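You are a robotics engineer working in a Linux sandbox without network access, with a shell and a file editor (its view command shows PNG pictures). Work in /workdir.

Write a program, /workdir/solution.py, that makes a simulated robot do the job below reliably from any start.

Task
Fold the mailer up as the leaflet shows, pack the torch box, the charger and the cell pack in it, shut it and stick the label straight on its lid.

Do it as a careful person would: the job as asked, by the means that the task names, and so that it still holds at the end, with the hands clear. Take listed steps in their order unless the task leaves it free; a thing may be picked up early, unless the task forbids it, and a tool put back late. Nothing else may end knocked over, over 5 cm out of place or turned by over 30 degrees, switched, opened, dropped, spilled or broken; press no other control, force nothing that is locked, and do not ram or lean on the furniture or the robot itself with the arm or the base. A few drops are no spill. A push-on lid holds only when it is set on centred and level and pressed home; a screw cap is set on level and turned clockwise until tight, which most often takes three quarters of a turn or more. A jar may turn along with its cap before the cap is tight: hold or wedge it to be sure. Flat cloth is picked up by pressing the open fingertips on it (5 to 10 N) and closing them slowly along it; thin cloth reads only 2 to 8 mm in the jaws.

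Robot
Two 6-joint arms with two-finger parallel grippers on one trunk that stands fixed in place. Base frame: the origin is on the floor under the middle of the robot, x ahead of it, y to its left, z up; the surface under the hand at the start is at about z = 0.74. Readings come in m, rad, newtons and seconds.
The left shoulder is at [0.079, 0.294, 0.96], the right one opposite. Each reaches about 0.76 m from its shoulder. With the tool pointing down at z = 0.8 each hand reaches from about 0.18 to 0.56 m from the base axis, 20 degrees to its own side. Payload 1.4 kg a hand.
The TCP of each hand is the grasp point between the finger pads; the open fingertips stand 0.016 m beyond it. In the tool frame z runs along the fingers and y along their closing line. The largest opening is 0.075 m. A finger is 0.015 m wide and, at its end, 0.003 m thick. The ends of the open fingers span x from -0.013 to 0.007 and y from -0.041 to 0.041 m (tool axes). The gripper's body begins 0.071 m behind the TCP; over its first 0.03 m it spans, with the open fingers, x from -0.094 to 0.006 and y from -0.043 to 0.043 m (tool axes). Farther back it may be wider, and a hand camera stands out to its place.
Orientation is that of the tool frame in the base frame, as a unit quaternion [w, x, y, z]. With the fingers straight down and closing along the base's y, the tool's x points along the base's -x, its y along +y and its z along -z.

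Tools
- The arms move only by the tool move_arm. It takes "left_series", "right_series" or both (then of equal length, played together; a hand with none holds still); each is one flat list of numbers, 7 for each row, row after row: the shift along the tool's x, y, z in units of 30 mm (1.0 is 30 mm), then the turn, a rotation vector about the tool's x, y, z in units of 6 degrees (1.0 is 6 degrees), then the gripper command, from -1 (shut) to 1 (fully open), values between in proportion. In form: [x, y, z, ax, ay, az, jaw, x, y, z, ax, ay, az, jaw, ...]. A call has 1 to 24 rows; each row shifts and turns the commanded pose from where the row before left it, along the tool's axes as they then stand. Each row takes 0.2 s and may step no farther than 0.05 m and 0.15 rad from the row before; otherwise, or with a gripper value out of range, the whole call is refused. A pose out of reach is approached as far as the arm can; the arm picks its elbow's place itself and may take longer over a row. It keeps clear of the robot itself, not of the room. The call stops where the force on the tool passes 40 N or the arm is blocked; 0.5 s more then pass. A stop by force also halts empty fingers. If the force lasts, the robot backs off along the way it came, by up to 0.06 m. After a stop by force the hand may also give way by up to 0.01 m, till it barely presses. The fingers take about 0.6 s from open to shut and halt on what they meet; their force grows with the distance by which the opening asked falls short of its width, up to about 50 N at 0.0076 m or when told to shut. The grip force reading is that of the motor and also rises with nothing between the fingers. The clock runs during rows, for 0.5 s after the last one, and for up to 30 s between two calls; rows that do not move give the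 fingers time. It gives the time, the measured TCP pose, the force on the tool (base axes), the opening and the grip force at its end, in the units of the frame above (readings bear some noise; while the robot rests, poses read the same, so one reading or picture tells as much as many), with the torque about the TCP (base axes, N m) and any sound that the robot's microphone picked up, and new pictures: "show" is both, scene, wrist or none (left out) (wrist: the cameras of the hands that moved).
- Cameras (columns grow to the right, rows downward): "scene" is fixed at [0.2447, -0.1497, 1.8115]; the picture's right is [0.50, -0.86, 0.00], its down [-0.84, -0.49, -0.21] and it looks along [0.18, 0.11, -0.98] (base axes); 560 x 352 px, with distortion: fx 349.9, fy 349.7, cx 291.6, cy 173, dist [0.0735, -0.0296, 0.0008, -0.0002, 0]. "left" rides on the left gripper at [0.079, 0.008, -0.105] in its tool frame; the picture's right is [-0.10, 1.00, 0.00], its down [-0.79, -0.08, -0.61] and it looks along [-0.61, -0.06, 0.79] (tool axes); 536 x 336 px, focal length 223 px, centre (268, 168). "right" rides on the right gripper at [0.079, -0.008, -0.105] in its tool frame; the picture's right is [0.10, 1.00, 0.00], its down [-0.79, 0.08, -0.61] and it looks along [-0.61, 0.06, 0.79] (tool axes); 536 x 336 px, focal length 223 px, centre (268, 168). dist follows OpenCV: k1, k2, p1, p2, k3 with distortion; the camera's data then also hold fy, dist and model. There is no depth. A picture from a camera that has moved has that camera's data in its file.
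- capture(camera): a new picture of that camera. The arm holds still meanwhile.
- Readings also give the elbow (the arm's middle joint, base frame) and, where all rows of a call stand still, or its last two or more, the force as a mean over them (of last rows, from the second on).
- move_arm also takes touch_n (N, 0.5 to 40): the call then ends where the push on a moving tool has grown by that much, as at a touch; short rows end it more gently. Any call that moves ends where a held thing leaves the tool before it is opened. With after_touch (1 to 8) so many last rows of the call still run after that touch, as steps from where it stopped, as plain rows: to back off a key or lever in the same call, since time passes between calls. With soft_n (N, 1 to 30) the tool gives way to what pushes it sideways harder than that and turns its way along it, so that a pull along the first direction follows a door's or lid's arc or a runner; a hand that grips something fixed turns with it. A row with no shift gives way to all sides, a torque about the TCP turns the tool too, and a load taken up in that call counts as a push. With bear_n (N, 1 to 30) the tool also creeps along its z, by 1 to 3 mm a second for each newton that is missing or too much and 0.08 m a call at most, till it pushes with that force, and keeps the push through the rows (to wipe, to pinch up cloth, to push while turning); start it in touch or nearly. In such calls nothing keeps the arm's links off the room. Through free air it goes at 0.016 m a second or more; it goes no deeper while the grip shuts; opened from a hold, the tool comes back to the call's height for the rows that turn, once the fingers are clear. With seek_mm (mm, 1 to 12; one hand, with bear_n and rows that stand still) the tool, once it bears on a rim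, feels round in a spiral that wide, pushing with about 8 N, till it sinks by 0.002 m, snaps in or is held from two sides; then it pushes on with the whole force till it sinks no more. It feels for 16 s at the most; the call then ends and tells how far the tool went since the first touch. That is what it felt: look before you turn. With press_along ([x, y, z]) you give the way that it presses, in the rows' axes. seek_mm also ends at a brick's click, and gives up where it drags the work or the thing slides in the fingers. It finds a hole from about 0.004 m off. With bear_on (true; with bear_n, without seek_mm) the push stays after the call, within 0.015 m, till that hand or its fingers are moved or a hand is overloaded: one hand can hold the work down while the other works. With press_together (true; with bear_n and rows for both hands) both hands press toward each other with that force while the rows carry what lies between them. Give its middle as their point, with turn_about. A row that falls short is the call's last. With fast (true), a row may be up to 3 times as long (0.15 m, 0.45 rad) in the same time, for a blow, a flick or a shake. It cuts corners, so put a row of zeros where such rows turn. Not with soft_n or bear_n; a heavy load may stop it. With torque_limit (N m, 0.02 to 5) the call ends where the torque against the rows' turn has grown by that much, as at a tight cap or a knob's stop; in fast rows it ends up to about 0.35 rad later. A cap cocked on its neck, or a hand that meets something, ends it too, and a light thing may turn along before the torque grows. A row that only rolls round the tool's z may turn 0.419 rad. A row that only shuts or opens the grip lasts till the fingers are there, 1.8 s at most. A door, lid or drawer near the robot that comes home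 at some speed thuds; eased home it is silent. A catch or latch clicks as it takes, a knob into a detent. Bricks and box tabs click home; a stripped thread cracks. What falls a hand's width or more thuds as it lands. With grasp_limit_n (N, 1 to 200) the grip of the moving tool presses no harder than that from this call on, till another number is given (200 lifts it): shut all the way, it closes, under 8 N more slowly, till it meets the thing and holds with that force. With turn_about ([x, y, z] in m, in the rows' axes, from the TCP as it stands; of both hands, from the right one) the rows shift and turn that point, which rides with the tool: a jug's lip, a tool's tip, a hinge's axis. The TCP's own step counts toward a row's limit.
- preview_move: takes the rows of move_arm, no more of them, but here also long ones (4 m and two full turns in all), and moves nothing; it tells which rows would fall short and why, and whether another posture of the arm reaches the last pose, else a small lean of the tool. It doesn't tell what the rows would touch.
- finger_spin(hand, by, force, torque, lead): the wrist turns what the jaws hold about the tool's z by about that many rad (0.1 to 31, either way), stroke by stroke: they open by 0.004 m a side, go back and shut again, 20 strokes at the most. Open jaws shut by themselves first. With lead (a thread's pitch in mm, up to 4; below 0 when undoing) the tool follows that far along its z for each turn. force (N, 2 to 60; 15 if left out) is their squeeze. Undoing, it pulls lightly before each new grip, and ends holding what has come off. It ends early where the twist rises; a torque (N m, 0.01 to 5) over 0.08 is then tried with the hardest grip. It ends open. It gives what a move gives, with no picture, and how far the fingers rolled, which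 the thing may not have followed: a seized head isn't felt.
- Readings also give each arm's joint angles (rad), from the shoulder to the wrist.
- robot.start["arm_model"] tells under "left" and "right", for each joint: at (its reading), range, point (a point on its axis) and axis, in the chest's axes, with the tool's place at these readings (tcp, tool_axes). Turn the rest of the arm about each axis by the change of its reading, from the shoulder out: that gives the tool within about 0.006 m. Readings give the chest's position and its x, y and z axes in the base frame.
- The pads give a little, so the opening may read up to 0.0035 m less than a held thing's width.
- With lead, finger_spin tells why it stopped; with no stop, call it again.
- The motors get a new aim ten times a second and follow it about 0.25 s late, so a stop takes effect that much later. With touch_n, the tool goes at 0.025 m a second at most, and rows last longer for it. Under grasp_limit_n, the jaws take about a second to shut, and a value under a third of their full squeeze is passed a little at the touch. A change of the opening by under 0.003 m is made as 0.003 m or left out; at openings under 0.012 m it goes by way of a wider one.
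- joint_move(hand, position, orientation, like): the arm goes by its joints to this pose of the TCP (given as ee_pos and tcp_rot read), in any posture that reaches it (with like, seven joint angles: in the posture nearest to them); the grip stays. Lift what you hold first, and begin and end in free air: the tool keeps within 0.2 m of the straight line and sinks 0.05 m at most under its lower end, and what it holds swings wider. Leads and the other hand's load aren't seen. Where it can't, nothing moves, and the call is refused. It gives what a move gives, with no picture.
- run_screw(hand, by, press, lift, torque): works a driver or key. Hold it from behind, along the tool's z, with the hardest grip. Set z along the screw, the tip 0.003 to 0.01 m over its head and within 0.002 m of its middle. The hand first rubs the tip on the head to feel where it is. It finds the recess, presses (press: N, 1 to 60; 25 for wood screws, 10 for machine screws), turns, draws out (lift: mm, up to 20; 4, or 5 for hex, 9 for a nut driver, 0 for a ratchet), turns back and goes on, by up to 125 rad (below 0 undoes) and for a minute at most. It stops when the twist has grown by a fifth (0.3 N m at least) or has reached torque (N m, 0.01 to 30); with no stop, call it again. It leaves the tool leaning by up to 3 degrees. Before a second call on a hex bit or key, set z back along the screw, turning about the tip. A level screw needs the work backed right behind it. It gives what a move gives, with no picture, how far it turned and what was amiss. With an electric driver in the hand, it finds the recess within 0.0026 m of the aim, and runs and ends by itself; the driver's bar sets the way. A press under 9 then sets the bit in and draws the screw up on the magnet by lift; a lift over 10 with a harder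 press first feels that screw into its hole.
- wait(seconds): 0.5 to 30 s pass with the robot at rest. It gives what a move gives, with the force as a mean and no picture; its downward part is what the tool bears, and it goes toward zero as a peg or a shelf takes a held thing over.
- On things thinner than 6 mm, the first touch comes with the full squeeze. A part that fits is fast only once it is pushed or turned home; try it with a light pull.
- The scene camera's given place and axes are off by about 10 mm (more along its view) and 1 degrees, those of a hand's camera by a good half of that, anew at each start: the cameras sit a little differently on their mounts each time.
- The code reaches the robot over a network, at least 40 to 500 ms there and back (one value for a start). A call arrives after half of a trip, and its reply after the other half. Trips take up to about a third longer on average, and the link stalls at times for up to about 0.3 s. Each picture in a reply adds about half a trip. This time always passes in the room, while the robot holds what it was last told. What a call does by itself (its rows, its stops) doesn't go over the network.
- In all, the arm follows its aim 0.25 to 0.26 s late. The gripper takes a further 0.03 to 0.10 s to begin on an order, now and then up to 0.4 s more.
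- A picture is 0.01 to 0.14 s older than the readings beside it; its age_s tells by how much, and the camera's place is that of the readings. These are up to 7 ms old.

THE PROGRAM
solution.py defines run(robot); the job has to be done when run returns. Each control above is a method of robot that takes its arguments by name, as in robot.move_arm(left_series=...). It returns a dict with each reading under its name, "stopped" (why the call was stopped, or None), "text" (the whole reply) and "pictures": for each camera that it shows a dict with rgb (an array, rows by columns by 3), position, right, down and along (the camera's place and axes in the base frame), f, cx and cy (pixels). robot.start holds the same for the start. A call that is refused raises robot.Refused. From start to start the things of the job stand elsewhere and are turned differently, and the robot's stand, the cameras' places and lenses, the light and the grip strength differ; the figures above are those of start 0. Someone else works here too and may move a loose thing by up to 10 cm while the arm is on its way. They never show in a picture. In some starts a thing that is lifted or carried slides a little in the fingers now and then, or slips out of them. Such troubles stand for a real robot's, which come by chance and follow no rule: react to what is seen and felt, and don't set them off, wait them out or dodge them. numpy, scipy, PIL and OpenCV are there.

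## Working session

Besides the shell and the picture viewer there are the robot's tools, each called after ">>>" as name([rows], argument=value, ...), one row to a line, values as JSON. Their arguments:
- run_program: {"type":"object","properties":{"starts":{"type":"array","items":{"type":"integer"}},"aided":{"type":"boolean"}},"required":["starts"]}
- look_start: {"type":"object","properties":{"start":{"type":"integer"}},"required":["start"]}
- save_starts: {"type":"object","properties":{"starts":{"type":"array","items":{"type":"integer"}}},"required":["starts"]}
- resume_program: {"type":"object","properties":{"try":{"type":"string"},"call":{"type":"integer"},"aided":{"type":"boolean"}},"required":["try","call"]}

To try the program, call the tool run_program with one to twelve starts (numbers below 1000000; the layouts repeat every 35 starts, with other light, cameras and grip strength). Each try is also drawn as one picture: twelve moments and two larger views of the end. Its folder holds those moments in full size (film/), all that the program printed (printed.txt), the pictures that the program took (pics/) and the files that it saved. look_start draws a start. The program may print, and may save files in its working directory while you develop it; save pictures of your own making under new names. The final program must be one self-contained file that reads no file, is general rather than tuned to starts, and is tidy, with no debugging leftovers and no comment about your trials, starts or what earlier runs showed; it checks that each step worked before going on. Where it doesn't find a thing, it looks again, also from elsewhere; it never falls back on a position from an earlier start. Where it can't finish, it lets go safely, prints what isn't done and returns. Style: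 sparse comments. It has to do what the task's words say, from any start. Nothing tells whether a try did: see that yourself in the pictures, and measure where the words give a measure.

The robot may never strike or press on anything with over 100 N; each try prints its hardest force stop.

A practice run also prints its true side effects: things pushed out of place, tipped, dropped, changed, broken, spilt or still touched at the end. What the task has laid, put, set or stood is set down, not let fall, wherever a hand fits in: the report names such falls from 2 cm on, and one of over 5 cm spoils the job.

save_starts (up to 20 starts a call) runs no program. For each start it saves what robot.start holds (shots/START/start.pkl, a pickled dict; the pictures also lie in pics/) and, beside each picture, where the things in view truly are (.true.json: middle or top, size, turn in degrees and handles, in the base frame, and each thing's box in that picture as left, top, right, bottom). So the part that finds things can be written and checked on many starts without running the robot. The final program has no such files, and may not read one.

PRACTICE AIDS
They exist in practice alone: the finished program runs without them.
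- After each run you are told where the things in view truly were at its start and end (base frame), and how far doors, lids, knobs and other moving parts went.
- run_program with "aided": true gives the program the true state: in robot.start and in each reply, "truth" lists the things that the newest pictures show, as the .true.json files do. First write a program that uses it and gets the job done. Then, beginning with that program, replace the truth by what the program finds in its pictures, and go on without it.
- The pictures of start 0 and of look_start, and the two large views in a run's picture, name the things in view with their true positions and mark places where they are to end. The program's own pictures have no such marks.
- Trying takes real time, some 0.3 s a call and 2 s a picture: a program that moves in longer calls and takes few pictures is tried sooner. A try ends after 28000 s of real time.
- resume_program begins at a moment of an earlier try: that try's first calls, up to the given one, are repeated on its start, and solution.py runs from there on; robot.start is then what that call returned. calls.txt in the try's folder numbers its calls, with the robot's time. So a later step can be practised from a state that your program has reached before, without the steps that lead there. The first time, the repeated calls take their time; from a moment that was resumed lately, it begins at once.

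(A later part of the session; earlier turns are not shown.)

```bash
cd /workdir; ls; ls runs | tail -5
```

```text
cam.py
card.py
clr.py
crop.py
dev.py
dry.py
e1.py
e10.py
e11.py
e12.py
e13.py
e14.py
e2.py
e3.py
e4.py
e5.py
e6.py
e7.py
e8.py
e9.py
fitc.py
fitk.py
geo.py
job.py
kin0.py
lib.py
m1.py
m2.py
mk.sh
mont.py
outl.py
pics
res.py
resume.py
runs
shots
solution.py
start0
stats.py
v
xl.py
057_start1
058_start1
059_start1
060_start1
061_start1
```

```bash
cd /workdir; cat lib.py card.py xl.py
```

```text
import numpy as np
import cv2
from scipy.spatial.transform import Rotation as Rot
from scipy.optimize import least_squares

HANDS = ('left', 'right')
SIDE = {'left': 1, 'right': -1}
DOWN = np.diag([-1., 1., -1.])
EX, EY, EZ = np.eye(3)
rad, deg = np.radians, np.degrees
norm = np.linalg.norm


def vec(*a):
    return np.array(a, float)


def unit(v):
    return np.asarray(v, float) / norm(v)


def rot(v):
    return cv2.Rodrigues(np.asarray(v, float))[0]


def rotvec(R):
    return Rot.from_matrix(R).as_rotvec()


def frame(p, R=np.eye(3)):
    T = np.eye(4)
    T[:3, :3], T[:3, 3] = R, p
    return T


def inv(T):
    return frame(-T[:3, :3].T @ T[:3, 3], T[:3, :3].T)


def apply(T, pts):
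    return np.asarray(pts, float) @ T[:3, :3].T + T[:3, 3]


def blend(A, B, s):
    return frame(A[:3, 3] + s * (B[:3, 3] - A[:3, 3]), A[:3, :3] @ rot(s * rotvec(A[:3, :3].T @ B[:3, :3])))


def wrap(a):
    return (a + np.pi) % (2 * np.pi) - np.pi


# Arm geometry; joints are (azimuth, shoulder, elbow, wrist pitch, wrist yaw, roll).
UPPER, FORE, FORE_TILT, WRIST = 0.264, np.hypot(0.245, 0.06), np.arctan2(0.06, 0.245), 0.074
HAND = vec(0.044, 0, 0.1663)
TOOL0 = vec([0, 0, 1], [0, 1, 0], [-1, 0, 0])
Q_LO = vec(-2.5, -1.535, 0.30, -1.535, -1.535, -2.059)
Q_HI = vec(2.5, 2.059, 3.054, 1.535, 1.535, 2.059)


def shoulder(hand):
    return vec(0.06, 0.3 * SIDE[hand], 0.96)


def links(hand, q):
    """Elbow, wrist pitch point, wrist centre and tool frame."""
    A = rot(EZ * q[0])
    a = q[1] + q[2] - np.pi / 2
    elbow = shoulder(hand) + A @ vec(0.02 + UPPER * np.sin(q[1]), 0, UPPER * np.cos(q[1]))
    pitch = elbow + A @ vec(np.cos(a - FORE_TILT), 0, -np.sin(a - FORE_TILT)) * FORE
    R = A @ rot(EY * (a + q[3]))
    centre = pitch + R[:, 0] * WRIST
    R = R @ rot(EZ * q[4]) @ rot(EX * q[5]) @ TOOL0
    return elbow, pitch, centre, frame(centre + R @ HAND, R)


def fk(hand, q):
    return links(hand, q)[3]


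def ik(hand, T):
    """Joint angles and their least margin to a limit (below 0: out of reach)."""
    R = T[:3, :3]
    w = T[:3, 3] - R @ HAND - shoulder(hand)
    az = np.arctan2(w[1], w[0])
    M = rot(-EZ * az) @ R @ TOOL0.T
    yaw = np.arcsin(np.clip(M[1, 0], -1, 1))
    pitch = np.arctan2(-M[2, 0], M[0, 0])
    roll = np.arctan2(-M[1, 2], M[1, 1])
    x = np.hypot(w[0], w[1]) - 0.02 - WRIST * np.cos(pitch)
    z = w[2] + WRIST * np.sin(pitch)
    d = np.hypot(x, z)
    c = (d * d - UPPER ** 2 - FORE ** 2) / (2 * UPPER * FORE)
    bend = np.arccos(np.clip(c, -1, 1))
    q1 = np.arctan2(x, z) - np.arctan2(FORE * np.sin(bend), UPPER + FORE * np.cos(bend))
    q2 = bend + FORE_TILT
    q = vec(az, q1, q2, wrap(pitch - (q1 + q2 - np.pi / 2)), yaw, roll)
    margin = min((q - Q_LO).min(), (Q_HI - q).min())
    return q, min(margin, 6 * (UPPER + FORE - d))


STIFF = vec(80, 80, 80, 10, 10, 10)


def forcing(hand, T, force, point):
    """The command under which the soft arm rests at T while `point` (tool frame) pushes with `force`."""
    q = ik(hand, T)[0]
    J = np.array([apply(fk(hand, q + d), point) - apply(fk(hand, q), point) for d in np.eye(6) * 1e-4]) / 1e-4
    return fk(hand, q + J @ force / STIFF) @ inv(fk(hand, q)) @ T


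# Balls (x, y, z, radius) that fill the hand, in the tool frame, and the wrist, about its centre.
HAND_BALLS = vec([0, 0, 5, 10], [-22, 0, -30, 20], [-10, 32, -78, 15], [-10, -32, -78, 15], [-88, 35, -72, 15],
                 [-88, -35, -72, 15], [-48, 0, -90, 35], [-44, 0, -135, 35], [90, 0, -127, 15], [56, 0, -104, 14]) / 1000
WRIST_BALLS = vec([0, 0, 13, 33], [0, 0, 45, 33], [4, 0, 76, 32], [-22, 0, 72, 32], [-71, 0, 7, 49]) / 1000


def balls(hand, T):
    q = ik(hand, T)[0]
    elbow, pitch, centre, _ = links(hand, q)
    W = frame(centre, rot(EZ * q[0]) @ rot(EY * (q[1] + q[2] + q[3] - np.pi / 2)))
    fore = [[*(pitch + s * (elbow - pitch)), 0.035] for s in (0.25, 0.5, 0.75, 1)]
    return np.vstack([np.c_[apply(T, HAND_BALLS[:, :3]), HAND_BALLS[:, 3]],
                      np.c_[apply(W, WRIST_BALLS[:, :3]), WRIST_BALLS[:, 3]], fore])


def gap(left, right):
    a, b = balls('left', left), balls('right', right)
    return (norm(a[:, None, :3] - b[:, :3], axis=-1) - a[:, 3:] - b[:, 3]).min()


def trunk_gap(T):
    """Room left between a hand and the robot's platform."""
    body, camera = apply(T, [[-0.044, 0, -0.075], [0.079, 0, -0.105]])
    return min(max(body[0] - 0.225, body[2] - 0.97, abs(body[1]) - 0.49), max(camera[0] - 0.2, camera[2] - 0.86))


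def tool(p, along, closing):
    """Tool frame from the fingers' direction and the closing line."""
    z = unit(along)
    y = unit(closing - z * np.dot(closing, z))
    return frame(p, np.c_[np.cross(y, z), y, z])


class Rig:
    """Tracks the commanded poses and turns paths into rows."""

    def __init__(self, robot):
        self.robot = robot
        self.last = robot.start
        self.cmd = {h: self.pose(h) for h in HANDS}
        self.jaw = {h: self.width(h) for h in HANDS}

    def pose(self, hand, reply=None):
        r = reply or self.last
        w, x, y, z = r[hand + '_tcp_rot']
        return frame(r[hand + '_ee_pos'], Rot.from_quat([x, y, z, w]).as_matrix())

    def width(self, hand):
        return self.last[hand + '_width']

    def force(self, hand):
        return np.array(self.last[hand + '_ft_force'])

    def play(self, paths, show=None, **options):
        """paths: hand -> equally long lists of (pose, opening)."""
        n = len(next(iter(paths.values())))
        size = int(np.ceil(n / np.ceil(n / 24)))
        for i in range(0, n, size):
            call = dict(options)
            for hand, path in paths.items():
                rows, T = [], self.cmd[hand]
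                for U, jaw in path[i:i + size]:
                    D = inv(T) @ U
                    rows += [*(D[:3, 3] / 0.03), *(deg(rotvec(D[:3, :3])) / 6), np.clip(jaw / 0.0375 - 1, -1, 1)]
                    T = U
                call[hand + '_series'] = [float(v) for v in rows]
                self.cmd[hand], self.jaw[hand] = T, jaw
            if show and i + size >= n:
                call['show'] = show
            self.last = self.robot.move_arm(**call)
            if self.last['stopped'] or 'out of reach' in self.last['text']:
                for hand in HANDS if self.last['stopped'] else paths:
                    self.cmd[hand] = self.pose(hand)
                break
        return self.last

    def move(self, step=0.03, turn=0.12, rest=0, show=None, left=None, right=None, **options):
        """Straight legs through waypoints, each a pose or (pose, opening); two hands keep in step."""
        ways = {h: w if isinstance(w, list) else [w] for h, w in (('left', left), ('right', right)) if w is not None}
        now = {h: (self.cmd[h], self.jaw[h]) for h in ways}
        paths = {h: [] for h in ways}
        for k in range(max(map(len, ways.values()))):
            goal, n = {}, 1
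            for h, w in ways.items():
                g = w[min(k, len(w) - 1)]
                goal[h] = g if isinstance(g, tuple) else (g, now[h][1])
                D = inv(now[h][0]) @ goal[h][0]
                n = max(n, int(np.ceil(max(norm(D[:3, 3]) / step, norm(rotvec(D[:3, :3])) / turn))))
            for h in ways:
                paths[h] += [(blend(now[h][0], goal[h][0], (i + 1) / n), goal[h][1]) for i in range(n)]
            now = goal
        for h in ways:
            paths[h] += [now[h]] * rest
        return self.play(paths, show, **options)

    def swing(self, hand, T, n=8):
        """Waypoints to T along the joints' straight line."""
        a, b = ik(hand, self.cmd[hand])[0], ik(hand, T)[0]
        return [fk(hand, a + (b - a) * (i + 1) / n) for i in range(n - 1)] + [T]

    def travel(self, jaw=None, show=None, **goals):
        """Through free air to the goals, in an order that keeps the arms apart."""
        def legs(*stages):
            now, out = dict(self.cmd), []
            for stage in stages:
                q = {h: (ik(h, now[h])[0], ik(h, T)[0]) for h, T in stage.items()}
                for s in np.arange(1, 9) / 8:
                    for h, (a, b) in q.items():
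                        now[h] = stage[h] if s == 1 else fk(h, a + (b - a) * s)
                    out.append(dict(now))
            return out

        aside = {h: frame([0.31, 0.3 * SIDE[h], max(0.93, self.cmd[h][2, 3])], DOWN) for h in goals}
        orders = [legs(goals)] + [legs(*({h: goals[h]} for h in hs)) for hs in (list(goals), list(goals)[::-1])]
        orders.append(legs(aside, goals))
        room = [min(gap(p['left'], p['right']) for p in path) for path in orders]
        enough = min(0.025, gap(self.cmd['left'], self.cmd['right']), gap(*orders[0][-1].values())) - 0.002
        path = orders[next((i for i, r in enumerate(room) if r >= enough), int(np.argmax(room)))]
        jaws = {h: self.jaw[h] if jaw is None else jaw[h] if isinstance(jaw, dict) else jaw for h in goals}
        return self.move(step=0.04, turn=0.14, show=show, **{h: [(p[h], jaws[h]) for p in path] for h in goals})


# The mailer: panel -> (parent, hinge point, way out from the hinge, outline), flat, in mm; u is right, v toward the lid.
def box(u0, u1, v0, v1):
    return [(u0, v0), (u1, v0), (u1, v1), (u0, v1)]


def blank():
    panels = {'floor': (None, (0, 0), (0, 1), box(-98.3, 98.3, -61.5, 61.5)),
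              'F': ('floor', (0, -61.5), (0, -1), box(-95, 95, -123.5, -61.5)),
              'B': ('floor', (0, 61.5), (0, 1), box(-95, 95, 61.5, 124.2)),
              'lid': ('B', (0, 124.2), (0, 1), box(-87, 87, 124.2, 244)),
              'tuck': ('lid', (0, 244), (0, 1), [(82, 244), (82, 283), (76, 295), (64, 302),
                                                 (-64, 302), (-76, 295), (-82, 283), (-82, 244)])}
    ear = vec([95, 65], [148, 65], [151, 68], [151, 107], [127, 120.5], [95, 123])
    wing = vec([87, 127], [100, 131], [112, 140], [125, 156], [140, 179], [140, 221], [87, 239])
    for s, n in ((-1, 'L'), (1, 'R')):
        for name, parent, outline in ((n + 'o', 'floor', box(98.3, 161.4, -62.5, 62.5)),
                                      (n + 't', n + 'o', box(161.4, 168.1, -60, 60)),
                                      (n + 'i', n + 't', [(168.1, -59), (228.5, -56.5), (228.5, 56.5), (168.1, 59)]),
                                      (f'e{n}B', 'B', ear), (f'e{n}F', 'F', ear * [1, -1]), ('w' + n, 'lid', wing)):
            outline = np.array(outline, float)
            panels[name] = (parent, (s * outline[0, 0], 0), (s, 0), outline * [s, 1])
    return {k: (p, vec(*h, 1.5) / 1000, np.cross(vec(*d, 0), EZ), np.c_[o, np.full(len(o), 1.5)] / 1000)
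            for k, (p, h, d, o) in panels.items()}


PANELS = blank()


def about(point, turn):
    R = rot(turn)
    return frame(point - R @ point, R)


def fold(angles):
    """Each panel's motion from the flat blank, for hinge angles in degrees."""
    out = {None: np.eye(4)}
    for name, (parent, point, axis, _) in PANELS.items():
        out[name] = out[parent] @ about(point, axis * rad(angles.get(name, 0)))
    del out[None]
    return out


TIP = vec(0.003, 0, 0.016)
np.set_printoptions(precision=4,suppress=True,linewidth=170)
def aim(az,tilt,roll=0): return rot(EZ*rad(az))@rot(-EY*rad(tilt))@DOWN@rot(EZ*rad(roll))
def tipat(p,R,tip=TIP): return frame(np.array(p)-R@tip,R)
def truth(r): return {t['name']:t for t in (r['truth']['things'] if isinstance(r['truth'],dict) else r['truth'])}
SHORT={'left inner wall':'Li','left wall top':'Lt','left outer wall':'Lo','right inner wall':'Ri','right wall top':'Rt','right outer wall':'Ro','front wall':'F','back wall':'B','lid':'lid','tuck flap':'tuck','left front ear':'eLF','right front ear':'eRF','left back ear':'eLB','right back ear':'eRB','left lid wing':'wL','right lid wing':'wR'}
def angles(r):
    t=truth(r); s=' '.join(f"{v}={t['mailer '+k]['now']:.0f}" for k,v in SHORT.items() if 'mailer '+k in t and abs(t['mailer '+k]['now'])>.5)
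    if 'mailer' in t: s+=' |%.0f %.0f %.0f y%.0f t%.0f'%(*(np.array(t['mailer']['centre'])*1000),t['mailer']['yaw'],t['mailer']['tilt'])
    return s
def trueM(r):
    t=truth(r)['mailer']; return frame([*t['centre'][:2],.74],rot(EZ*rad(t['yaw'])))
def log(g,h,M,tag=''):
    T=g.pose(h); print(tag,h[0],'%.0f %.0f %.1f'%tuple(apply(inv(M)@T,TIP)*1000),'c %.0f %.0f %.0f'%tuple(apply(inv(M)@g.cmd[h],TIP)*1000),'F %.0f %.0f %.0f'%tuple(M[:3,:3].T@g.force(h)),angles(g.last) if 'truth' in g.last else '')

def ori(back, lean_back=0, lean_side=0):
    """Fingers down, slanted side toward azimuth `back` (deg, mailer frame: 0=+u, 90=+v); leaning away from it by lean_back; tip swung to the left of it by lean_side."""
    return rot(EZ*rad(back))@rot(EX*rad(lean_side))@rot(-EY*rad(lean_back))@DOWN
def mk(M):
    def at(u,v,z,R,tip=TIP): return M@tipat(vec(u,v,z)/1000,R,tip)
    return at
def margins(h,ws):
    return round(min(ik(h,w[0] if isinstance(w,tuple) else w)[1] for w in ws),2)
def slide(g,M,G):
    a=wrap(np.arctan2(G[1,0],G[0,0])-np.arctan2(M[1,0],M[0,0]))
    d=M[:3,:3].T@rot(-EZ*a/2)@EY
    P={h:vec(0,.01,0)+SIDE[h]*.09*d for h in HANDS}
    R={'left':aim(-20,10),'right':aim(20,10)}
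    W=lambda Q,z,k=1:{h:tipat(apply(Q,P[h]*k+EZ*z),R[h]) for h in HANDS}
    g.travel(jaw=0,**W(M,.05))
    g.move(**W(M,.012),step=.015); g.move(**W(M,-.008),step=.005)
    off={h:apply(inv(M)@g.pose(h),TIP)-P[h] for h in HANDS}
    g.move(**{h:[W(blend(M,G,s),-.008,1.05)[h] for s in (.25,.5,.75,1)] for h in HANDS},step=.01,rest=1)
    for i in range(2):
        e={h:(apply(G,P[h]+off[h])-apply(g.pose(h),TIP))*[1,1,0] for h in HANDS}
        g.move(**{h:frame(e[h])@g.cmd[h] for h in HANDS},step=.005,rest=1)
    g.move(**{h:frame(EZ*.003)@g.pose(h) for h in HANDS},step=.01)
    g.move(**W(G,.1),show='both')
_play=Rig.play
def play(self,paths,show=None,**o):
    r=_play(self,paths,show,**o)
    t=[l for l in r['text'].split('\n') if any(k in l for k in ('stopped','reach','sound','heard'))]
    if t: print('   !',' / '.join(t)[:230].replace('out of reach, approached as far as the arm can',''))
    return r
Rig.play=play
def tipz(g,h,M,tp=TIP): return apply(inv(M)@g.pose(h),tp)[2]*1000
def mkf(M):
    at=mk(M)
    def fat(h,u,v,z,R,F,tip=TIP): return forcing(h,at(u,v,z,R,tip),M[:3,:3]@vec(*F),tip)
    return at,fat
LONG={v:k for k,v in SHORT.items()}
def ang(g,k):
    t=truth(g.last)
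    if 'mailer '+LONG[k] not in t:
        for c in ('scene','left','right'):
            t=truth(g.robot.capture(camera=c))
            if 'mailer '+LONG[k] in t: break
    return t.get('mailer '+LONG[k],{'now':np.nan})['now']
import pickle
CMDS=[]; RESUME=None
_play2=Rig.play
def play2(self,*a,**o):
    r=_play2(self,*a,**o)
    CMDS.append((r['time'],{h:self.cmd[h].tolist() for h in HANDS},dict(self.jaw)))
    if r['time']: pickle.dump(CMDS,open('cmds.pkl','wb'))
    return r
Rig.play=play2
_init=Rig.__init__
def init(self,robot):
    _init(self,robot)
    if RESUME and robot.start['time']: self.cmd={h:np.array(RESUME[0][h]) for h in HANDS}; self.jaw=dict(RESUME[1])
Rig.__init__=init
```

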